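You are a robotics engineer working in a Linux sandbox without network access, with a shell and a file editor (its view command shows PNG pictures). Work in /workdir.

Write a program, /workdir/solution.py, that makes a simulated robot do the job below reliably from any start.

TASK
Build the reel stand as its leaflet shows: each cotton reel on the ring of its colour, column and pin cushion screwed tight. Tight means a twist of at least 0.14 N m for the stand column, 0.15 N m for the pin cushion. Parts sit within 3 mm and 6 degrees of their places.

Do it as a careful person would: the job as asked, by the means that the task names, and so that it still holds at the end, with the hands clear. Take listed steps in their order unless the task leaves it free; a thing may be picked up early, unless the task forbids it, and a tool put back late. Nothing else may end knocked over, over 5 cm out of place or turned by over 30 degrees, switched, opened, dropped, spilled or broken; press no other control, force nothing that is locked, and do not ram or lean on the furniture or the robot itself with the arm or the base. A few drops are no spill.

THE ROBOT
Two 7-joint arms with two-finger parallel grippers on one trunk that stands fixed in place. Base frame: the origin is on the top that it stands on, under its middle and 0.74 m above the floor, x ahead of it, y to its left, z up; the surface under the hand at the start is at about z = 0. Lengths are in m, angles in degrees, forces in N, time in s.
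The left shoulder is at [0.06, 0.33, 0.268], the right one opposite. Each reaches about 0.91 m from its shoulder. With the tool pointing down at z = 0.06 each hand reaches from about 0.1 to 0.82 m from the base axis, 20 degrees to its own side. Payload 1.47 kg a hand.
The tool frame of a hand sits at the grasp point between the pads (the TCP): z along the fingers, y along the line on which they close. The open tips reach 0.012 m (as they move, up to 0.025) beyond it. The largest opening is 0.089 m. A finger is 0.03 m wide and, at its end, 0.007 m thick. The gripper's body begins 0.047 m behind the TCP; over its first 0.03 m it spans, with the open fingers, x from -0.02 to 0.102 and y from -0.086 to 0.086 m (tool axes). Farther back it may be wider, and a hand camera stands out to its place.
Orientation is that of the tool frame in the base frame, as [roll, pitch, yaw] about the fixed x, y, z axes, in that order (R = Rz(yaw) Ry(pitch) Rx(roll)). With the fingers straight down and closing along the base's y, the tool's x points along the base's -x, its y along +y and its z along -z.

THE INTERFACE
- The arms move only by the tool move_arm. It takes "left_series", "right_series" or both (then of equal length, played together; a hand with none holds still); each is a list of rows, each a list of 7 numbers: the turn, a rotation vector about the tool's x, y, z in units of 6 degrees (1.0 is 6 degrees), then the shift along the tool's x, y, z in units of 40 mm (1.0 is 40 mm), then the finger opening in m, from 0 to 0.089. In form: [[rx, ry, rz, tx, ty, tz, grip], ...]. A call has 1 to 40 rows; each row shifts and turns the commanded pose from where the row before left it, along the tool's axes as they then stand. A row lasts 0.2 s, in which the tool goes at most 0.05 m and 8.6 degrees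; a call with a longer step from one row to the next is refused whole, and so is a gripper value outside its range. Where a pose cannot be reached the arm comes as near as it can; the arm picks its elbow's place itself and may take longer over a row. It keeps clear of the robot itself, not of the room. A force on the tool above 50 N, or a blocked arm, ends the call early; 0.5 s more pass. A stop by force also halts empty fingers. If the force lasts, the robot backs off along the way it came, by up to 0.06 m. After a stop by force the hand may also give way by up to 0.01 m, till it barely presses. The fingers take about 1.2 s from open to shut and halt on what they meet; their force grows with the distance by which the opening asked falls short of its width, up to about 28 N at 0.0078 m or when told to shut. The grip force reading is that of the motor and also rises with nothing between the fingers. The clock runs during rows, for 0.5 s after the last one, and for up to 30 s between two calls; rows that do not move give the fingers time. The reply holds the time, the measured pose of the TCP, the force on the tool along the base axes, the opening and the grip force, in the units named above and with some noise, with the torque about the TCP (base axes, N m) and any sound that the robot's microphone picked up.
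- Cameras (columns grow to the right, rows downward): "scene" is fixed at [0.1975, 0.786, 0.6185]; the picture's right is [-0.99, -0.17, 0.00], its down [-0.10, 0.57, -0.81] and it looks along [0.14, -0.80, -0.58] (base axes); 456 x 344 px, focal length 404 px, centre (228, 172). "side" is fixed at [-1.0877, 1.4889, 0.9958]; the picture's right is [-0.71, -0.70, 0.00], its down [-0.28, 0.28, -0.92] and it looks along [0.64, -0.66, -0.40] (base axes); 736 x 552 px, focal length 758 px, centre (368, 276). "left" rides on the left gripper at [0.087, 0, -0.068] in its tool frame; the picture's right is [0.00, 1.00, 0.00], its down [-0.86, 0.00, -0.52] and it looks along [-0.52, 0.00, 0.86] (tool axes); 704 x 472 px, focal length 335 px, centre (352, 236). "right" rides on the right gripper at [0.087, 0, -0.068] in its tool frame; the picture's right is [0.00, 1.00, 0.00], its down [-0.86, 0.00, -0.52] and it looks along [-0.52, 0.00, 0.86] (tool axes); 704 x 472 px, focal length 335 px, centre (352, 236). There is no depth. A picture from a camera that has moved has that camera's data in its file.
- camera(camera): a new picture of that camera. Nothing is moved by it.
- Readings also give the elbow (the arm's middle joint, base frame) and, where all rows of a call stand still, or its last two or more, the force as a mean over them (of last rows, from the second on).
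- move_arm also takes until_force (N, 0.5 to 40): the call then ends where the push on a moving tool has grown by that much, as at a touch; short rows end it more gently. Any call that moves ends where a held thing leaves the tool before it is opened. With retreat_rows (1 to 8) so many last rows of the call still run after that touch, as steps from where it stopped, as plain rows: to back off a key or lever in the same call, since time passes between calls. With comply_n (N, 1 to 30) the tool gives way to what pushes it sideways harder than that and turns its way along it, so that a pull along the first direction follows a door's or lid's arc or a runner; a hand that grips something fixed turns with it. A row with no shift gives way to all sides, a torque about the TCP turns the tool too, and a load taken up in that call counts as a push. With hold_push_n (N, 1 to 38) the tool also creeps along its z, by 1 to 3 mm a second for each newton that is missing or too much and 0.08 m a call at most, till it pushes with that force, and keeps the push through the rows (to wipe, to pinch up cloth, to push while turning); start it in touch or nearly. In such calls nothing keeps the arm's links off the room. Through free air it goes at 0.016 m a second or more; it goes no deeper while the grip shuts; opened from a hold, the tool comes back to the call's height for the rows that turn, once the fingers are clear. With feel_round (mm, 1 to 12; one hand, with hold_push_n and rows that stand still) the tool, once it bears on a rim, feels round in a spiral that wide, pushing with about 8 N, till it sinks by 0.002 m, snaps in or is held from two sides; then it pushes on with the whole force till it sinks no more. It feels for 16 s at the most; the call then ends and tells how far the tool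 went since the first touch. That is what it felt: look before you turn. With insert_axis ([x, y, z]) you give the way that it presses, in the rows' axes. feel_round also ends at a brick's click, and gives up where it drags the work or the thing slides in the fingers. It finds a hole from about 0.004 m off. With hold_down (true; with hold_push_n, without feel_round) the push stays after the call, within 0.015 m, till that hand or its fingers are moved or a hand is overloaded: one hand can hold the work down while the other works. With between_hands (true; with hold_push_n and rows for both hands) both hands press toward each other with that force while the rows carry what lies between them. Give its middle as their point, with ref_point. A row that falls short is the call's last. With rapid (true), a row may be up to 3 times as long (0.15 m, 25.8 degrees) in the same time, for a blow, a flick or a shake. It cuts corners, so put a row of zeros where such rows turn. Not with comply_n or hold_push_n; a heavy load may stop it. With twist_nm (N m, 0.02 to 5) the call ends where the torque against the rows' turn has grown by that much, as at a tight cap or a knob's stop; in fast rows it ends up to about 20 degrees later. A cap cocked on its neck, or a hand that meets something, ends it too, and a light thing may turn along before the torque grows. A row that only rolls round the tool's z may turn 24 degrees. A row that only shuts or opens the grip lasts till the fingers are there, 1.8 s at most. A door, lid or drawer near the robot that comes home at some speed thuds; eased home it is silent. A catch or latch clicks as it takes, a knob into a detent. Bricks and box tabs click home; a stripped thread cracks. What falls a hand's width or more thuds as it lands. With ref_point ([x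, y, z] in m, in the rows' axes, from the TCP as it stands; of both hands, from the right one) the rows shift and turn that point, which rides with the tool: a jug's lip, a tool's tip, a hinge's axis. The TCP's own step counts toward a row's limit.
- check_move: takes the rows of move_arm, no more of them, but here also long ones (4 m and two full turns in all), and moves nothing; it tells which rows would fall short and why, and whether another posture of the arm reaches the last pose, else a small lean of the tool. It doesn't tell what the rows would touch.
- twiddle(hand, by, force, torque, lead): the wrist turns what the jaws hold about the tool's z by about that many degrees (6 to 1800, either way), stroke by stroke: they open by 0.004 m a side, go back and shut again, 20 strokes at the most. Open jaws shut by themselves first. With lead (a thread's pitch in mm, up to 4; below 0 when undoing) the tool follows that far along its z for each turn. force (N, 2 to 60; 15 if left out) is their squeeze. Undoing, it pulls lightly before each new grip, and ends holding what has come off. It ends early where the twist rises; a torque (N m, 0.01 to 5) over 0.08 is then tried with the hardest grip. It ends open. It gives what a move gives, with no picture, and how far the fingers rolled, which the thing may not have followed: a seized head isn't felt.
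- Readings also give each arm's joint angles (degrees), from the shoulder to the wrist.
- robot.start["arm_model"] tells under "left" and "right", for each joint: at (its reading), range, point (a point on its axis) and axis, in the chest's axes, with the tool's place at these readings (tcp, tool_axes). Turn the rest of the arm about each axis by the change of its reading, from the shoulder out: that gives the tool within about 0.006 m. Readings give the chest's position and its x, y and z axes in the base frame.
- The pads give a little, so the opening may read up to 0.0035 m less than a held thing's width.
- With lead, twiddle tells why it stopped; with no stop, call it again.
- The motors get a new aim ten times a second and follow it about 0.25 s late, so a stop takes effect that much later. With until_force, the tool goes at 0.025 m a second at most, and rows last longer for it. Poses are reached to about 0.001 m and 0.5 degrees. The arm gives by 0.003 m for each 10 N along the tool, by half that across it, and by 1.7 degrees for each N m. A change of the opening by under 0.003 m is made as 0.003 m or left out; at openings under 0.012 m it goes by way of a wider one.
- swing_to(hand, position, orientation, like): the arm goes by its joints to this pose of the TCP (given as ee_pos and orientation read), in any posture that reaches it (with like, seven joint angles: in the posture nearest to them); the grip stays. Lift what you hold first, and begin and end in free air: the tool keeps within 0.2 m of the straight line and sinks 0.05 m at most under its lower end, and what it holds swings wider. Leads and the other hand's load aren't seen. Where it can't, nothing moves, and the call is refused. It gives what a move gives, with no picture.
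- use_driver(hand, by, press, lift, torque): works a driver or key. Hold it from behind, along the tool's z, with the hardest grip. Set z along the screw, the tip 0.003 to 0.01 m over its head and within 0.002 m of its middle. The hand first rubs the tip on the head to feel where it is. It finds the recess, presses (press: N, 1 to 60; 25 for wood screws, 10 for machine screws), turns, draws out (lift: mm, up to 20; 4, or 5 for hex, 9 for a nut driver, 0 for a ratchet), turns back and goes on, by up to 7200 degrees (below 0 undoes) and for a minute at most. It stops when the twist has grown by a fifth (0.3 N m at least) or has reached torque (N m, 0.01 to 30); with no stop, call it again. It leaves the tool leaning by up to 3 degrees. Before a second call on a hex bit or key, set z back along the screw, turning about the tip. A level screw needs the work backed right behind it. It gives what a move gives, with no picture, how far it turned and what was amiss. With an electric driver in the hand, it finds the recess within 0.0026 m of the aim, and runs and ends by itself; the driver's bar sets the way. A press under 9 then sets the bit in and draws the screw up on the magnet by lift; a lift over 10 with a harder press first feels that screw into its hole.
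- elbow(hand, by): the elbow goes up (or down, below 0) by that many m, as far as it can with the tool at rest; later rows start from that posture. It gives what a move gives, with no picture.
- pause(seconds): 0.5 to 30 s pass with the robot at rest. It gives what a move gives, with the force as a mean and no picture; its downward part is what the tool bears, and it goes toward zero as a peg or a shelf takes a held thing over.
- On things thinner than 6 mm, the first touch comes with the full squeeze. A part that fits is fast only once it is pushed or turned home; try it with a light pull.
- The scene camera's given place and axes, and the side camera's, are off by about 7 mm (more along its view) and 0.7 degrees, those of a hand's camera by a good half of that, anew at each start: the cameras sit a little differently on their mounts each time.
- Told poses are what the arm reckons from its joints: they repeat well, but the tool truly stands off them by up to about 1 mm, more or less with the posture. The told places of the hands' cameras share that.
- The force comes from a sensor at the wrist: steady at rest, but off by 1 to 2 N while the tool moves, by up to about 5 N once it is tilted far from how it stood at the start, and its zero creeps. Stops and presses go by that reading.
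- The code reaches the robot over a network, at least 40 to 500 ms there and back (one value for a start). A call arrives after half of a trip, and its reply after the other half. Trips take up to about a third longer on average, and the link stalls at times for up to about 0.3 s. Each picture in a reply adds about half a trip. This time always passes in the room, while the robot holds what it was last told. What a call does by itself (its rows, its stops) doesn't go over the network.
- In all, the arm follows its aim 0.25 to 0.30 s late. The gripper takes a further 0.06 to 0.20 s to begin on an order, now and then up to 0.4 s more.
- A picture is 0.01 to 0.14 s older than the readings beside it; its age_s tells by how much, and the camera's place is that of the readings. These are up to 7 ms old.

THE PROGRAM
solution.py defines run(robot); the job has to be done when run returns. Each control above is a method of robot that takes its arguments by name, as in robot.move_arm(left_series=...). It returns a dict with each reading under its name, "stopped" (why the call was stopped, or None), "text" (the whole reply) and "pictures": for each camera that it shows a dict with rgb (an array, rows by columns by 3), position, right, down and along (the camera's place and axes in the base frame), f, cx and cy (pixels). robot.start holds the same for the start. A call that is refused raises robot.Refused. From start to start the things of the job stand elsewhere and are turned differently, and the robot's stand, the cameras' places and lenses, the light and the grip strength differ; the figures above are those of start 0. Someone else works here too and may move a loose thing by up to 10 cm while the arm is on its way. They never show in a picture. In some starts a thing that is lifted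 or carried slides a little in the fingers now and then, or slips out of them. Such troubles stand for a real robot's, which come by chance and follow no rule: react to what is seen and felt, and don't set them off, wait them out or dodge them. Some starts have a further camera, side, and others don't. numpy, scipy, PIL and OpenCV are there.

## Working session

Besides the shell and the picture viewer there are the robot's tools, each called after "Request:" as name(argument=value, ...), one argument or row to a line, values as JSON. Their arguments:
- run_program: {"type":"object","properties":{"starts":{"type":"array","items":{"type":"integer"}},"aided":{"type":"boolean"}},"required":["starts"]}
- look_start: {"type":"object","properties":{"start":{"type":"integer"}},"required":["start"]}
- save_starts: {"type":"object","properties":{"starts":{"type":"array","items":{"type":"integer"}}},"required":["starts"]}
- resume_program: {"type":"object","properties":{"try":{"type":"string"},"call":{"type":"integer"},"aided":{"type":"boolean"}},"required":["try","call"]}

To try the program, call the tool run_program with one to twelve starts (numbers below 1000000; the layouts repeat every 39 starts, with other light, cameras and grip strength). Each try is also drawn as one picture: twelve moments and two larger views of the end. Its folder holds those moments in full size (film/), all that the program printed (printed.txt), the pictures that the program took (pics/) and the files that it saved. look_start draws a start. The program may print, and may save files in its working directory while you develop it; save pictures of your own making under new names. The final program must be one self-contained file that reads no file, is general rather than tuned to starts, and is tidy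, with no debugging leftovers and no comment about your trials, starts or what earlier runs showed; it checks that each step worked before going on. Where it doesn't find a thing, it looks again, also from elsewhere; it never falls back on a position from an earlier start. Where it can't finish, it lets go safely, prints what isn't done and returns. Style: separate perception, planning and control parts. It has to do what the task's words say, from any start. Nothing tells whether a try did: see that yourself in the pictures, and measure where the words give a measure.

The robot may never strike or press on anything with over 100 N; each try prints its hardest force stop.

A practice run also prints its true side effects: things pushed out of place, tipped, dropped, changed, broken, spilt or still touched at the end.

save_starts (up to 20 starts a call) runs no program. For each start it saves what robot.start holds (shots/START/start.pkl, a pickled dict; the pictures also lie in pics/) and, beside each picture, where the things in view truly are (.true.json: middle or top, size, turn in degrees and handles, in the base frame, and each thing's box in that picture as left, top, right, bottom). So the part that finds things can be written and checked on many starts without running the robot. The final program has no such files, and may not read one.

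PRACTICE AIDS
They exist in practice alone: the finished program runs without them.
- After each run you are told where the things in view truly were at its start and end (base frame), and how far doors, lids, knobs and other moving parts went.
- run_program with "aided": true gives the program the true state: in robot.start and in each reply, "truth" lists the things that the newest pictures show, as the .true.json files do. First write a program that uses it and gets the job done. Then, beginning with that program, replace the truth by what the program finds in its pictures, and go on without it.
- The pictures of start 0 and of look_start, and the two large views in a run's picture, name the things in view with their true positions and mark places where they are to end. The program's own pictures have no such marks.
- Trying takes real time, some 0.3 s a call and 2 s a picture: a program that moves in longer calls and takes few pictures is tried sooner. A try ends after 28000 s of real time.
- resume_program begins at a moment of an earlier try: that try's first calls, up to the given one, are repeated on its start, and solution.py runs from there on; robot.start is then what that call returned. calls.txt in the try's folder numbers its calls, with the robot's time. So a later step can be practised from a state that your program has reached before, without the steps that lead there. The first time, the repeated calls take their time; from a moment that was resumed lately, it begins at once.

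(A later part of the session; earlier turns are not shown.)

```bash
cd /workdir && cat src/a_base.py src/b0_hand.py src/b1_model.py
```

```text
"""Build the reel stand as its leaflet shows."""
from collections import deque
from contextlib import suppress
from dataclasses import dataclass, field, replace
from functools import cache
from itertools import islice

import cv2
import numpy as np
from scipy import ndimage
from scipy.sparse.csgraph import dijkstra
from scipy.spatial.transform import Rotation

# =============================================================================
# Geometry. Poses are 4 x 4 matrices; lengths in m, angles in degrees.
# =============================================================================

MM = 0.001
EX, EY, UP = np.eye(3)
HANDS = ("left", "right")


def unit(v):
    v = np.asarray(v, float)
    return v / np.maximum(np.linalg.norm(v, axis=-1, keepdims=True), 1e-12)


def turn(axis, degrees):
    return Rotation.from_rotvec(unit(axis) * np.radians(degrees)).as_matrix()


def heading(degrees):
    return np.array([np.cos(np.radians(degrees)), np.sin(np.radians(degrees)), 0.0])


def bearing(v):
    return float(np.degrees(np.arctan2(v[1], v[0])))


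def angle_between(a, b):
    return float(np.degrees(np.arccos(np.clip(unit(a) @ unit(b), -1, 1))))


def pose(position=(0, 0, 0), rotation=np.eye(3)):
    matrix = np.eye(4)
    matrix[:3, :3], matrix[:3, 3] = rotation, position
    return matrix


def inverse(matrix):
    return pose(-matrix[:3, :3].T @ matrix[:3, 3], matrix[:3, :3].T)


def carry(matrix, points):
    """The points of a frame, as seen from the frame in which its pose is given."""
    return np.asarray(points) @ matrix[:3, :3].T + matrix[:3, 3]


def shifted(matrix, offset):
    return pose(matrix[:3, 3] + offset, matrix[:3, :3])


def nudged(matrix, step):
    """The pose after a small shift and turn (radians), both in its own axes."""
    return matrix @ pose(step[:3], Rotation.from_rotvec(step[3:]).as_matrix())


def axes_along(z_axis, x_hint=EX):
    z_axis = unit(z_axis)
    if abs(z_axis @ unit(x_hint)) > 0.99:
        x_hint = UP if abs(z_axis[2]) < 0.7 else EY
    y_axis = unit(np.cross(z_axis, x_hint))
    return np.column_stack([np.cross(y_axis, z_axis), y_axis, z_axis])


def between(first, second, share):
    rotvec = Rotation.from_matrix(first[:3, :3].T @ second[:3, :3]).as_rotvec()
    return pose(first[:3, 3] + share * (second[:3, 3] - first[:3, 3]),
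                first[:3, :3] @ Rotation.from_rotvec(share * rotvec).as_matrix())


def separation(first, second):
    """Distance and angle between two poses."""
    angle = Rotation.from_matrix(first[:3, :3].T @ second[:3, :3]).magnitude()
    return float(np.linalg.norm(first[:3, 3] - second[:3, 3])), float(np.degrees(angle))


def grid(*axes):
    return np.stack(np.meshgrid(*axes, indexing="ij"), -1).reshape(-1, len(axes))


def ray_hits_box(start, ends, low, high):
    run = ends - start
    run = np.where(np.abs(run) < 1e-9, 1e-9, run)
    first, second = (low - start) / run, (high - start) / run
    enters, leaves = np.minimum(first, second).max(-1), np.maximum(first, second).min(-1)
    return (enters < leaves) & (enters < 1) & (leaves > 0)


def rod_distance(points, start, end, radius):
    start, along = np.asarray(start), np.subtract(end, start)
    share = np.clip((points - start) @ along / (along @ along), 0, 1)
    return np.linalg.norm(points - start - share[..., None] * along, axis=-1) - radius
# =============================================================================
# The hand, in its tool frame
# =============================================================================

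WIDE_OPEN = 0.089
CAMERA_MOUNT = pose([0.087, 0, -0.068], np.column_stack([
    [0, 1, 0], unit([-0.8562, 0, -0.5166]), unit([-0.5166, 0, 0.8562])]))


def fingertip_reach(opening):
    """How far the tips stand beyond the TCP; they swing on 55 mm links."""
    sideways = 0.0355 - (WIDE_OPEN - opening) / 2
    return float(np.sqrt(0.055 ** 2 - sideways ** 2) - 0.030)


def spheres(centres, radius):
    centres = np.asarray(centres, float).reshape(-1, 3)
    return np.column_stack([centres, np.full(len(centres), radius)])


PALM = MM * np.vstack([
    spheres(grid([-15, 15], [-40, -20, 0, 20, 40], [-58, -78]), 13),
    spheres(grid([-14, 14], [-28, 0, 28], [-100, -135]), 26),
    spheres([0, 0, -175], 48),
    spheres(grid([-47], [-14, 0, 14], [-92, -113]), 15),
    spheres(grid([92], [-6, 6], [-82]), 21),
    spheres(np.linspace([45, 0, -118], [75, 0, -95], 3), 11)])


def finger_spheres(opening):
    across = np.linspace(-12, 12, 5)
    one = np.vstack([spheres(grid(across, [3.5], [-3, -8]), 3.5),
                     spheres(grid(across * 0.75, [6.5], [-17, -25, -33, -40]), 7),
                     spheres(grid([-6, 6], [11], [-48]), 10),
                     spheres(grid([0], [22], [-62]), 13),
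                     spheres(grid([0], [36], [-74]), 11)]) * MM
    one[:, :3] += [0, opening / 2, fingertip_reach(opening)]
    return np.vstack([one, one * [1, -1, 1, 1]])


def finger_boxes(opening):
    """Opposite corners of the boxes that hide things from the hand's camera."""
    for low, high in (([-16, 0.3, -44], [16, 15, 1.5]), ([-16, 2, -85], [16, 50, -38])):
        corners = np.array([low, high]) * MM + [0, opening / 2, fingertip_reach(opening)]
        yield corners
        yield np.sort(corners * [1, -1, 1], axis=0)
# =============================================================================
# The things of the job. Each turned part has its origin in the middle of its
# underside, with z toward the end that is up in the finished stand.
# =============================================================================

COLOURS = ("red", "yellow", "green", "blue", "purple")


class Shape:
    """A turned body, from its outline: (radius, height, material up to the next point) in mm."""

    CELL, BORDER = 0.25 * MM, 12 * MM

    def __init__(self, outline):
        self.outline = np.array([point[:2] for point in outline], float) * MM
        self.materials = [point[2] for point in outline]
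        self.runs = np.roll(self.outline, -1, 0) - self.outline
        self.normals = unit(self.runs @ [[0, -1], [1, 0]])
        self.radius, self.height = self.outline.max(0)
        self.middle = np.array([0, 0, self.height / 2])
        self.bound = float(np.hypot(self.radius, self.height / 2))
        size = np.ceil((self.outline.max(0) + [self.BORDER, 2 * self.BORDER]) / self.CELL).astype(int)
        solid = np.zeros(size[::-1], np.uint8)
        cv2.fillPoly(solid, [np.round(16 * (self.outline + [0, self.BORDER]) / self.CELL).astype(np.int32)],
                     1, shift=4)
        self.field = self.CELL * (ndimage.distance_transform_edt(1 - solid) - ndimage.distance_transform_edt(solid)
                                  + solid)

    def distance(self, points):
        """Signed distance of points, given in the part's frame, from its surface."""
        flat = np.stack([points[..., 2] + self.BORDER, np.hypot(points[..., 0], points[..., 1])], -1) / self.CELL
        cells = np.clip(flat, 0, np.array(self.field.shape) - 1)
        beyond = np.linalg.norm(flat - cells, axis=-1) * self.CELL
        cells = np.round(cells).astype(int)
        near = self.field[cells[..., 0], cells[..., 1]]
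        return np.where(beyond > 0, np.maximum(near, 0.7 * near + beyond), near)

    def rings(self, count=12):
        """Points round every corner of the outline."""
        around = np.array([heading(a) for a in np.linspace(0, 360, count, endpoint=False)])
        return np.vstack([r * around + h * UP for r, h in self.outline if r > 0])


SHAPES = {
    "foot": Shape([(0, 0, "dark"), (76, 0, "dark"), (76, 26, "dark"), (4, 26, "yellow"), (4, 40, "yellow"),
                   (0, 40, "yellow")]),
    "peg": Shape([(0, 0, "wood"), (5.5, 0, "wood"), (5.5, 13, "wood"), (4, 15, "wood"), (0, 15, "wood")]),
    "column": Shape([(0, 14, "hole"), (4, 14, "hole"), (4, 0, "dark"), (16.7, 0, "dark"), (16.7, 7, "dark"),
                     (13.7, 12.5, "dark"), (13.7, 77, "dark"), (14.7, 86, "dark"), (14.7, 92, "dark"), (3, 92, "yellow"),
                     (3, 107.5, "yellow"), (1.8, 109, "yellow"), (0, 109, "yellow")]),
    "pin": Shape([(0, 0, "wood"), (2.8, 0, "wood"), (4, 1.8, "wood"), (4, 70.2, "wood"), (2.8, 72, "wood"),
                  (0, 72, "wood")]),
    "reel": Shape([(4.6, 0, "wood"), (14.8, 0, "wood"), (14.8, 4.6, "thread"), (14.2, 5.6, "thread"),
                   (14.2, 38.4, "thread"), (14.8, 39.4, "wood"), (14.8, 44, "wood"), (4.6, 44, "hole")]),
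    "thimble": Shape([(0, 17, "hole"), (6.5, 17, "hole"), (6.5, 0, "grey"), (9.5, 0, "grey"), (9.5, 1.5, "grey"),
                      (8.9, 3.5, "grey"), (8.3, 17.5, "grey"), (5, 22, "grey"), (0, 22, "grey")]),
    "dish": Shape([(3.3, 0, "wood"), (39.8, 0, "wood"), (39.8, 19, "wood"), (36.6, 19, "wood"), (36, 5, "wood"),
                   (3.3, 5, "hole")]),
    "cushion": Shape([(0, 12, "hole"), (3, 12, "hole"), (3, 0, "dark"), (11.5, 0, "dark"), (11.5, 20, "dark"),
                      (23.3, 28, "dark"), (23.3, 32.5, "red"), (25.4, 39, "red"), (24.6, 45, "red"),
                      (20, 51.5, "red"), (11, 55.8, "red"), (0, 57, "red")]),
}

FOOT_TOP, COLUMN_BODY = 26 * MM, 92 * MM
RING_CIRCLE, RING_RADIUS = 54 * MM, 18.6 * MM
RING_BEARINGS = {"green": 0, "yellow": 60, "red": 120, "purple": 240, "blue": 300}
PEG_BEARING = 180
BOARD_SIZE = np.array([0.28, 0.64, 0.009])
BLOCK_SIZE = np.array([0.04, 0.20, 0.024])
LEAFLET_SIZE = np.array([0.193, 0.42, 0.265])
LEAFLET_LEAN = 0.153
LEAFLET_FACE = np.array([[0, -0.21, 0.003], [0, 0.21, 0.003], [LEAFLET_LEAN, 0.21, 0.265], [LEAFLET_LEAN, -0.21, 0.265]])
LEAFLET_NORMAL = unit([-LEAFLET_SIZE[2], 0, LEAFLET_LEAN])
BOARD_FRAME = 6 * MM
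PIN_SPACING, PIN_DEPTH_IN_BLOCK = 40 * MM, 20 * MM


@dataclass(frozen=True)
class Fitting:
    """How a kind of part goes onto the stand; heights are those of its underside."""
    seat: float  # above the foot's top, when it is home
    entry: float  # above its seat, where it first meets its mate
    thread: float = 0.0  # above its seat, where its thread begins
    pitch: float = 0.0

    @property
    def way_in(self):
        """How far it can be pushed on from where it meets its mate."""
        return self.entry - self.thread


# In the order of the leaflet.
FITTINGS = {
    "column": Fitting(0, 14 * MM, 5 * MM, 1.25 * MM),
    "pin": Fitting(-18 * MM, 18 * MM),
    "reel": Fitting(0, 54 * MM),
    "thimble": Fitting(0, 15 * MM),
    "dish": Fitting(COLUMN_BODY, 17 * MM),
    "cushion": Fitting(COLUMN_BODY + 5 * MM, 12 * MM, 6 * MM, 1.0 * MM),
}
TIGHT = 0.24  # N m; well above the 0.14 and 0.15 that are asked for


def ring_place(colour):
    """The middle of a coloured ring in the foot's frame."""
    return RING_CIRCLE * heading(RING_BEARINGS[colour]) + FOOT_TOP * UP


@dataclass(eq=False)
class Part:
    """A part; a pin's colour is that of the ring that it is meant for."""
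    kind: str
    pose: np.ndarray
    colour: str = ""
    fitted: bool = False
    lost: bool = False

    @property
    def name(self):
        return f"pin for the {self.colour} ring" if self.kind == "pin" else f"{self.colour} {self.kind}".strip()

    @property
    def seat(self):
        """Its place in the foot's frame."""
        if self.kind in ("peg", "thimble"):
            return pose(RING_CIRCLE * heading(PEG_BEARING) + FOOT_TOP * UP)
        return pose((ring_place(self.colour) if self.colour else FOOT_TOP * UP) + FITTINGS[self.kind].seat * UP)

    @property
    def shape(self):
        return SHAPES[self.kind]

    @property
    def materials(self):
        return [self.colour if name == "thread" else name for name in self.shape.materials]

    @property
    def axis(self):
        return self.pose[:3, 2]

    @property
    def middle(self):
        return carry(self.pose, self.shape.middle)

    @property
    def tilt(self):
        return angle_between(self.axis, UP)

    def at(self, height):
        return self.pose[:3, 3] + height * self.axis

    def distance(self, points):
        return self.shape.distance(carry(inverse(self.pose), points))

    def hull(self):
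        return carry(self.pose, self.shape.rings(16))

    def hides(self, eye, points):
        """Which points lie behind the part for the eye."""
        ranges = np.linalg.norm(points - eye, axis=1)
        rays, offset, bound = (points - eye) / ranges[:, None], self.middle - eye, self.shape.bound
        nearest = rays @ offset
        near = (offset @ offset - nearest ** 2 < bound ** 2) & (nearest - bound < ranges)
        if near.any():
            depths = np.minimum(nearest[near, None] + np.linspace(-bound, bound, 24), ranges[near, None] - 3 * MM)
            near[near] = self.distance(eye + depths[..., None] * rays[near, None]).min(1) < 0.5 * MM
        return near


def box_distance(points, half):
    over = np.abs(points) - half
    return np.linalg.norm(np.maximum(over, 0), axis=-1) + np.minimum(over.max(-1), 0)


@dataclass(eq=False)
class Box:
    """A box with its origin in the middle of its underside."""
    pose: np.ndarray
    size: np.ndarray

    def distance(self, points):
        return box_distance(carry(inverse(self.pose), points) - self.size * UP / 2, self.size / 2)

    def hull(self):
        return carry(self.pose, self.size * grid([-0.5, 0.5], [-0.5, 0.5], [0, 1]))

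    def top_under(self, points, margin=0.0):
        """Its top's height for points over it or within the margin of that, else zero."""
        over = (np.abs(carry(inverse(self.pose), points)[..., :2]) < self.size[:2] / 2 + margin).all(-1)
        return over * (self.pose[2, 3] + self.size[2])

    def hides(self, eye, points):
        to_box = inverse(self.pose)
        return ray_hits_box(carry(to_box, eye), carry(to_box, points), self.size * [-0.5, -0.5, 0] + MM,
                            self.size * [0.5, 0.5, 1] - MM)


@dataclass(eq=False)
class Leaflet:
    """The easel, with its origin in the middle of its front edge and x toward its back."""
    pose: np.ndarray

    def distance(self, points):
        local = carry(inverse(self.pose), points)
        return np.maximum(box_distance(local - LEAFLET_SIZE * [0.5, 0, 0.5], LEAFLET_SIZE / 2), local @ LEAFLET_NORMAL)

    def hull(self):
        return carry(self.pose, np.vstack([np.linspace(LEAFLET_FACE[0], LEAFLET_FACE[3], 9),
                                           np.linspace(LEAFLET_FACE[1], LEAFLET_FACE[2], 9),
                                           LEAFLET_FACE[:2] + LEAFLET_SIZE[0] * EX]))

    def hides(self, eye, points):
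        start, ends = carry(inverse(self.pose), eye), carry(inverse(self.pose), points)
        before, behind = start @ LEAFLET_NORMAL, np.minimum(ends @ LEAFLET_NORMAL, 0)
        crossing = start + (before / (before - behind))[:, None] * (ends - start)
        return (behind < 0) & (abs(crossing[:, 1]) < LEAFLET_SIZE[1] / 2) & (crossing[:, 2] < LEAFLET_SIZE[2])


@dataclass(eq=False)
class Scene:
    """All that is known of the table."""
    board: Box = None
    block: Box = None
    leaflet: Leaflet = None
    foot: Part = None
    parts: list = field(default_factory=list)

    def things(self, but=()):
        """All that stands on the table or the board."""
        known = [self.block, self.leaflet, self.foot] + [part for part in self.parts if not part.lost]
        return [thing for thing in known if thing and thing not in but]

    def all(self, kind):
        return [part for part in self.parts if part.kind == kind]

    def stand(self):
        """The foot and what is on it already."""
        return [self.foot] + [part for part in self.parts if part.fitted]

    def seat(self, part, raised=0.0):
        return self.foot.pose @ shifted(part.seat, raised * UP)

    def move_foot(self, place):
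        self.foot.pose = place
        for part in self.stand()[1:]:
            part.pose = self.seat(part)

    def move_block(self, block):
        for pin in filter(self.stored, self.parts):
            pin.pose = block.pose @ inverse(self.block.pose) @ pin.pose
        self.block = block

    def pin_places(self):
        """Where pins stand in their block."""
        return [self.block.pose @ pose([0, k * PIN_SPACING, BLOCK_SIZE[2] - PIN_DEPTH_IN_BLOCK]) for k in range(-2, 3)]

    def frame(self):
        """The four strips of the board's wooden frame."""
        length, width, height = BOARD_SIZE
        return [Box(self.board.pose @ pose(side * (BOARD_SIZE - BOARD_FRAME) / 2 * across), np.array(size))
                for across, size in ((EX, (BOARD_FRAME, width, height)), (EY, (length, BOARD_FRAME, height)))
                for side in (-1, 1)]

    def stored(self, part):
        """Whether the part is a pin that stands in the block."""
        return part.kind == "pin" and not part.lost and part.tilt < 12 and self.block.distance(part.at(5 * MM)) < 0

    def loose(self):
        """The parts that lie about."""
        return [part for part in self.parts if not (part.fitted or part.lost or self.stored(part))]

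    def on_mate(self, part):
        """Whether the part has gone some way onto its mate."""
        offset = carry(inverse(self.seat(part)), part.at(0))
        return np.hypot(*offset[:2]) < 3.5 * MM and offset[2] < FITTINGS[part.kind].entry - 3 * MM and part.tilt < 8

    def inside_board(self, points):
        """How far the points lie inside the board's edge, seen from above."""
        return -box_distance(carry(inverse(self.board.pose), points)[..., :2], BOARD_SIZE[:2] / 2)

    def likelihood(self, points):
        """Parts are mostly on the board or close by."""
        return np.clip(1.3 + 2.5 * self.inside_board(points), 0.5, 1)

    def levelled(self, place):
        """The foot's pose if it lies flat there."""
        return pose([*place[:2, 3], BOARD_SIZE[2] * (self.inside_board(place[:3, 3]) > 0)], axes_along(UP, place[:3, 0]))

    def floor(self, points, margin=0.0):
        """Height of the table, board, block or foot under the points; the board counts as wider by the margin."""
        top = self.foot.at(FOOT_TOP)
        on_foot = ((points[..., :2] - top[:2]) ** 2).sum(-1) < (self.foot.shape.radius - 2 * MM) ** 2
        return np.maximum.reduce([on_foot * top[2], self.board.top_under(points, margin),
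                                  self.block.top_under(points, -1.5 * MM)])
```

```bash
cd /workdir && cat src/c0_view.py src/c1_edges.py
```

```text
# =============================================================================
# Perception: pictures and the materials in them
# =============================================================================

# A colour is (log red/green, log blue/green, log brightness). Sheen and shade spread a material
# along a line in the first two: its pale end, its pure end, the line's width, the range of
# brightness and how common the material is.
COLOUR_LINES = {
    "wood": ((0.12, -0.16), (0.29, -0.45), 0.035, (4.1, 5.5), 1.0),
    "red": ((0.24, 0.05), (0.93, 0.03), 0.06, (3.5, 5.4), 0.7),
    "yellow": ((0.13, -0.36), (0.18, -0.91), 0.04, (3.8, 5.4), 0.5),
    "green": ((-0.19, -0.15), (-0.40, -0.38), 0.045, (3.4, 5.0), 0.4),
    "blue": ((-0.16, 0.22), (-0.34, 0.43), 0.035, (3.5, 5.2), 0.4),
    "purple": ((0.06, 0.16), (0.31, 0.45), 0.05, (3.4, 5.2), 0.4),
    "dark": ((0.17, -0.06), (0.37, -0.27), 0.04, (3.4, 4.8), 1.0),
    "grey": ((-0.01, 0.01), (0.03, -0.04), 0.028, (4.0, 5.6), 0.5),
    "hole": ((-0.05, 0.05), (0.25, -0.25), 0.12, (2.0, 3.2), 2.0),
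    "table": ((-0.08, 0.02), (-0.17, -0.09), 0.025, (3.9, 5.4), 2.0),
    "felt": ((-0.05, 0.08), (-0.11, 0.15), 0.02, (3.9, 5.4), 2.0),
}
MATERIALS = tuple(COLOUR_LINES)


class Palette:
    """A table of how likely each material is for each colour."""

    LOW, CELL, COUNT = np.float32([-0.7, -1.2, 2.0]), np.float32([0.0125, 0.0125, 0.25]), (150, 150, 15)

    def __init__(self):
        colours = self.LOW + (grid(*map(np.arange, self.COUNT)) + 0.5) * self.CELL
        noise = 1.2 * np.exp(-colours[:, 2])
        densities = []
        for pale, pure, width, (dim, bright), share in COLOUR_LINES.values():
            width = np.hypot(width, noise)
            off = rod_distance(colours[:, :2], pale, pure, 0) / width
            beyond = np.maximum(0, np.maximum(dim - colours[:, 2], colours[:, 2] - bright)) / 0.2
            area = width * (2.5 * width + np.linalg.norm(np.subtract(pure, pale)))
            densities.append(share / area * (1 + (off ** 2 + beyond ** 2) / 8) ** -5)
        total = np.sum(densities, 0) + 0.3
        self.chances = np.float32(np.transpose(densities) / total[:, None])
        self.log_density = np.log(total)

    def cells(self, colours):
        cells = np.clip(((colours - self.LOW) / self.CELL).astype(np.int32), 0, np.int32(self.COUNT) - 1)
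        return (cells[..., 0] * self.COUNT[1] + cells[..., 1]) * self.COUNT[2] + cells[..., 2]

    def cast_of(self, colours):
        """The colour cast whose removal makes the colours most like the known materials."""
        cast = np.zeros(3)
        for step in (0.02, 0.004):
            casts = cast + step * grid(np.arange(-9, 10), np.arange(-9, 10), [0])
            cast = casts[np.argmax([self.log_density[self.cells(colours - each)].mean() for each in casts])]
        return np.float32(cast)


PALETTE = Palette()


@dataclass(eq=False)
class Camera:
    """What is known of a hand's camera."""
    mount: np.ndarray = field(default_factory=CAMERA_MOUNT.copy)
    cast: np.ndarray = field(default_factory=lambda: np.zeros(3, np.float32))


class View:
    """One picture from a hand's camera."""

    def __init__(self, picture, camera, tool, opening, robot_hulls=()):
        self.camera, self.tool, self.opening, self.robot_hulls = camera, tool, opening, list(robot_hulls)
        self.focal, self.centre = picture["f"], np.array([picture["cx"], picture["cy"]])
        self.rgb = picture["rgb"]
        self.size = np.array(self.rgb.shape[1::-1])
        smooth = cv2.GaussianBlur(self.rgb.astype(np.float32), (0, 0), 0.7)
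        self.colours = smooth @ np.float32([[0.33, 1.2, 0.6], [0.33, -1.2, 0.6], [0.33, 0, -1.2]])
        self.slant = self._slant()
        self.classify()

    def _slant(self):
        """At each pixel the cosine and sine of twice the direction across an edge, fading where there is none."""
        soft = cv2.GaussianBlur(self.colours, (0, 0), 0.8)
        across, down = (cv2.Sobel(soft, cv2.CV_32F, *order, scale=1 / 8) for order in ((1, 0), (0, 1)))
        doubled = np.dstack([(across ** 2 - down ** 2).sum(-1), (2 * across * down).sum(-1)])
        return cv2.GaussianBlur(doubled / ((across ** 2 + down ** 2).sum(-1, keepdims=True) + 4.0 ** 2), (0, 0), 0.7)

    def log_colours(self):
        logs = np.log(cv2.GaussianBlur(self.rgb.astype(np.float32), (0, 0), 0.9) + 8)
        return logs @ np.float32([[1, 0, 1 / 3], [-1, -1, 1 / 3], [0, 1, 1 / 3]])

    def classify(self):
        self.cells = PALETTE.cells(self.log_colours() - self.camera.cast)

    @property
    def pose(self):
        return self.tool @ self.camera.mount

    @property
    def eye(self):
        return self.pose[:3, 3]

    def project(self, points):
        local = carry(inverse(self.pose), points)
        return self.focal * local[..., :2] / np.maximum(local[..., 2:], MM) + self.centre

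    def colours_at(self, pixels):
        return cv2.remap(self.colours, np.float32(pixels - 0.5), None, cv2.INTER_LINEAR,
                         borderMode=cv2.BORDER_REPLICATE)

    def lookup(self, image, pixels):
        columns, rows = (np.clip(pixels[..., k], 0, self.size[k] - 1).astype(np.intp) for k in (0, 1))
        return image[rows, columns]

    def chance(self, pixels, material):
        return PALETTE.chances[self.lookup(self.cells, pixels), material]

    def sees(self, points, occluders=()):
        """Which points lie in the picture, hidden neither by the fingers nor by the occluders."""
        pixels = self.project(points)
        seen = ((pixels > 4) & (pixels < self.size - 4)).all(-1)
        local, eye = carry(inverse(self.tool), points), self.camera.mount[:3, 3]
        for low, high in finger_boxes(self.opening):
            seen &= ~ray_hits_box(eye, local, low, high)
        eye = self.eye
        for thing in occluders:
            if seen.any():
                seen[seen] = ~thing.hides(eye, points[seen])
        return seen

    def finger_hulls(self):
        return [carry(self.tool, grid(*box.T)) for box in finger_boxes(self.opening)]

    def clear_of(self, hulls):
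        """Mask of the pixels that show none of these convex bodies."""
        mask = np.zeros(self.size[::-1], np.uint8)
        mask[2:-2, 2:-2] = 1
        for corners in hulls:
            corners = corners[carry(inverse(self.pose), corners)[:, 2] > 10 * MM]
            if len(corners) > 2:
                outline = cv2.convexHull(np.int32(np.clip(self.project(corners), -9000, 9000)))
                cv2.fillConvexPoly(mask, outline, 0)
        return cv2.erode(mask, np.ones((3, 3), np.uint8))


def balance_colours(camera, views):
    colours = np.vstack([view.log_colours()[5:view.size[1] * 6 // 10:13, 5::17].reshape(-1, 3) for view in views])
    camera.cast = PALETTE.cast_of(colours)
    for view in views:
        view.classify()
# =============================================================================
# Perception: fitting a thing's outline to the edges in pictures
# =============================================================================

@dataclass
class Edges:
    """Points of a thing where a picture should show an edge."""
    points: np.ndarray
    tangents: np.ndarray
    inward: np.ndarray
    material: np.ndarray

    def __getitem__(self, keep):
        return Edges(*(values[keep] for values in vars(self).values()))

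    @staticmethod
    def join(pieces):
        return Edges(*(np.concatenate(values) for values in zip(*(vars(piece).values() for piece in pieces))))


def spokes(radius, spacing):
    angles = np.linspace(0, 2 * np.pi, int(np.clip(2 * np.pi * radius / spacing, 12, 120)), endpoint=False)
    return np.column_stack([np.cos(angles), np.sin(angles), 0 * angles])


def circle_edges(centre, radius, material, spacing=3 * MM):
    out = spokes(radius, spacing)
    return Edges(centre + radius * out, np.cross(UP, out), -out, np.full(len(out), MATERIALS.index(material)))


def turned_edges(part, eye, spacing=2 * MM):
    """Silhouette, rims and material borders of a turned part, seen from a point of its own frame."""
    shape, pieces = part.shape, []
    corners, runs, normals = shape.outline, shape.runs, shape.normals
    materials = [MATERIALS.index(name) for name in part.materials]
    off_axis, azimuth = max(np.hypot(eye[0], eye[1]), 1e-6), np.arctan2(eye[1], eye[0])
    for k, (radius, height) in enumerate(corners):
        if normals[k, 0] > 0.1:
            count = max(1, int(np.linalg.norm(runs[k]) / spacing))
            r, h = (corners[k] + (np.arange(count)[:, None] + 0.5) / count * runs[k]).T
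            cosine = (r - normals[k, 1] / normals[k, 0] * (eye[2] - h)) / off_axis
            r, h, swing = r[abs(cosine) < 1], h[abs(cosine) < 1], np.arccos(cosine[abs(cosine) < 1])
            for side in (-1, 1):
                out = np.column_stack([np.cos(azimuth + side * swing), np.sin(azimuth + side * swing), 0 * r])
                pieces.append(Edges(r[:, None] * out + h[:, None] * UP, unit(runs[k, 0] * out + runs[k, 1] * UP),
                                    -normals[k, 0] * out - normals[k, 1] * UP, np.full(len(r), materials[k])))
        if radius > 0:
            out = spokes(radius, spacing)
            points = radius * out + height * UP
            below, above = (((n[0] * out + n[1] * UP) * (eye - points)).sum(1) > 0 for n in normals[[k - 1, k]])
            ridge = runs[k] @ normals[k - 1] < -0.7 * np.linalg.norm(runs[k])
            keep = below | above if ridge or materials[k - 1] != materials[k] else below ^ above
            use_above = above & ~(below & (materials[k - 1] < materials[k]))
            into = np.where(use_above[:, None], runs[k], -runs[k - 1])
            pieces.append(Edges(points, np.cross(UP, out), unit(into[:, :1] * out + into[:, 1:] * UP),
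                                np.where(use_above, materials[k], materials[k - 1]))[keep])
    edges = Edges.join(pieces)
    ray = edges.points[:, None] + np.geomspace(MM, 2 * shape.bound, 20)[:, None] * unit(eye - edges.points)[:, None]
    return edges[shape.distance(ray).min(1) > -0.5 * MM]


def foot_edges(_foot, _eye):
    return Edges.join([circle_edges(ring_place(colour), RING_RADIUS, colour) for colour in COLOURS])


def placed_edges(part, place, eye, spacing=2 * MM):
    """The edges of a part that has this place in the frame of the eye."""
    edges, back = turned_edges(part, carry(inverse(place), eye), spacing), place[:3, :3].T
    return Edges(carry(place, edges.points), edges.tangents @ back, edges.inward @ back, edges.material)


def stand_edges(fitted):
    """The outline of the foot with these parts on it."""
    return lambda foot, eye: Edges.join([foot_edges(foot, eye)] + [placed_edges(part, part.seat, eye, 3 * MM) for part in fitted])


def polygon_edges(corners, material):
    corners = np.asarray(corners, float)
    return Edges.join([line_edges(start, end, unit(corners.mean(0) - (start + end) / 2), material)
                       for start, end in zip(corners, np.roll(corners, -1, 0))])


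def rectangle(half_x, half_y, z):
    return np.array([[-1, -1, 1], [1, -1, 1], [1, 1, 1], [-1, 1, 1]]) * [half_x, half_y, z]


def board_edges(_board, _eye):
    return polygon_edges(rectangle(*(BOARD_SIZE[:2] / 2 - BOARD_FRAME), BOARD_SIZE[2]), "felt")


def block_edges(_block, _eye):
    return polygon_edges(rectangle(*(BLOCK_SIZE[:2] / 2), BLOCK_SIZE[2]), "wood")


def leaflet_edges(_leaflet, _eye):
    return polygon_edges(LEAFLET_FACE, "grey")


def line_edges(start, end, inward, material, spacing=5 * MM):
    points = np.linspace(start, end, int(np.linalg.norm(np.subtract(end, start)) / spacing) + 2)[1:-1]
    return Edges(points, np.tile(unit(np.subtract(end, start)), (len(points), 1)),
                 np.tile(inward, (len(points), 1)), np.full(len(points), MATERIALS.index(material)))


def find_edges(view, body, edges, reach):
    """Search across each expected edge, up to reach pixels: its normal, offset and strength."""
    points = carry(body, edges.points)
    pixels = view.project(points)
    along = unit(view.project(points + 0.1 * MM * edges.tangents @ body[:3, :3].T) - pixels)
    normals = along @ [[0, 1], [-1, 0]]
    inward = view.project(points + 0.1 * MM * edges.inward @ body[:3, :3].T) - pixels
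    normals *= np.where((normals * inward).sum(1, keepdims=True) > 0, -1, 1)
    step = 0.5 if reach <= 4 else 1.0
    half = int(2 / step)
    offsets = np.arange(-reach - 2, reach + 2 + step / 2, step)
    probes = pixels[:, None] + offsets[:, None] * normals[:, None]
    colours = sum(view.colours_at(probes + k * along[:, None]) for k in (-1, 0, 1)) / 3
    chances = view.chance(probes, edges.material[:, None])
    count = len(offsets) - 2 * half

    def fall(values, span):
        return sum(values[:, half - k:half - k + count] - values[:, half + k:half + k + count]
                   for k in range(1, span + 1)) / span

    contrast = np.linalg.norm(fall(colours, half // 2), axis=-1)
    offsets = offsets[half:-half]
    merit = np.sqrt(contrast) * (0.35 + fall(chances, half)) * np.exp(-0.5 * (offsets / reach) ** 2)
    peaks = np.zeros_like(contrast, bool)
    peaks[:, 1:-1] = (contrast[:, 1:-1] >= contrast[:, :-2]) & (contrast[:, 1:-1] > contrast[:, 2:])
    best = np.clip(np.where(peaks, merit, -1).argmax(1), 1, count - 2)
    rows = np.arange(len(best))
    before, here, after = (contrast[rows, best + k] for k in (-1, 0, 1))
    fine = np.clip(0.5 * (before - after) / np.minimum(before - 2 * here + after, -1e-6), -0.5, 0.5)
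    strength = np.clip(merit[rows, best] / 4, 0, 1) * peaks[rows, best]
    return normals, offsets[best] + step * fine, strength


def visible_edges(view, thing, body, outline, occluders):
    eye = carry(inverse(body), view.eye)
    edges = outline(thing, eye)
    return edges[view.sees(carry(body, edges.points), occluders)]


def edge_equations(view, body, edges, reach):
    """Pixel offsets to the edges found, their weights, and their derivatives by body and camera."""
    normals, offsets, strength = find_edges(view, body, edges, reach)
    local = carry(inverse(view.pose) @ body, edges.points)
    by_point = view.focal / local[:, 2:] * np.column_stack([normals, -(normals * local[:, :2]).sum(1) / local[:, 2]])
    in_body = by_point @ (view.pose[:3, :3].T @ body[:3, :3])
    by_body = np.hstack([in_body, np.cross(edges.points, in_body)])
    by_camera = -np.hstack([by_point, np.cross(local, by_point)])
    return offsets, strength, by_body, by_camera


@dataclass
class Fit:
    """A fitted pose, the share and number of edges that bear it out, and how far it is off in units of the spread."""
    pose: np.ndarray
    support: float
    count: int
    strain: float = 0.0


def fit_outline(views, thing, outline, spread, reaches=(8, 5, 3, 2, 2), occluders=(), camera=None, start=(0,) * 6):
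    """Move a thing, beginning with the start step, until its outline lies on the edges in the views.

    spread is how far it may be off; like start, six figures in its own axes, in mm and degrees.
    All edges may seem a little too far out or in. With a camera, its mount is corrected as well."""
    units = np.repeat([MM, np.radians(1)], 3)
    sigma = np.concatenate([np.maximum(spread, 1e-3) * units, [0.8], np.repeat([8, 0.7], 3) * units])[:13 if camera else 7]
    total = np.pad(start * units, (0, len(sigma) - 6))
    body = nudged(thing.pose, total[:6])
    views = [view for view in views if not isinstance(thing, Part) or view.sees(thing.hull()).any()]
    for reach in reaches:
        seen = [(view, visible_edges(view, thing, body, outline, occluders)) for view in views]
        rows = [edge_equations(view, body, edges, reach) for view, edges in seen if len(edges.points)]
        if not rows:
            return Fit(body, 0.0, 0)
        offsets, strength, by_body, by_camera = (np.concatenate(column) for column in zip(*rows))
        jacobian = np.column_stack([by_body, np.ones(len(offsets)), by_camera])[:, :len(sigma)]
        step, total[6] = np.zeros(len(sigma)), 0
        for scale in np.geomspace(reach, max(0.5, reach / 5), 6):
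            weights = 0.5 * strength / (1 + ((offsets - jacobian @ step) / scale) ** 2) ** 2
            step = np.linalg.solve((jacobian.T * weights) @ jacobian + np.diag(sigma ** -2),
                                   (jacobian.T * weights) @ offsets - total / sigma ** 2)
        total += step
        body = nudged(body, step[:6])
        if camera:
            camera.mount = nudged(camera.mount, step[7:])
    support = strength * (np.abs(offsets - jacobian @ step) < 0.9)
    return Fit(body, float(support.mean()), len(support), float(np.linalg.norm(total[:6] / sigma[:6])))
```

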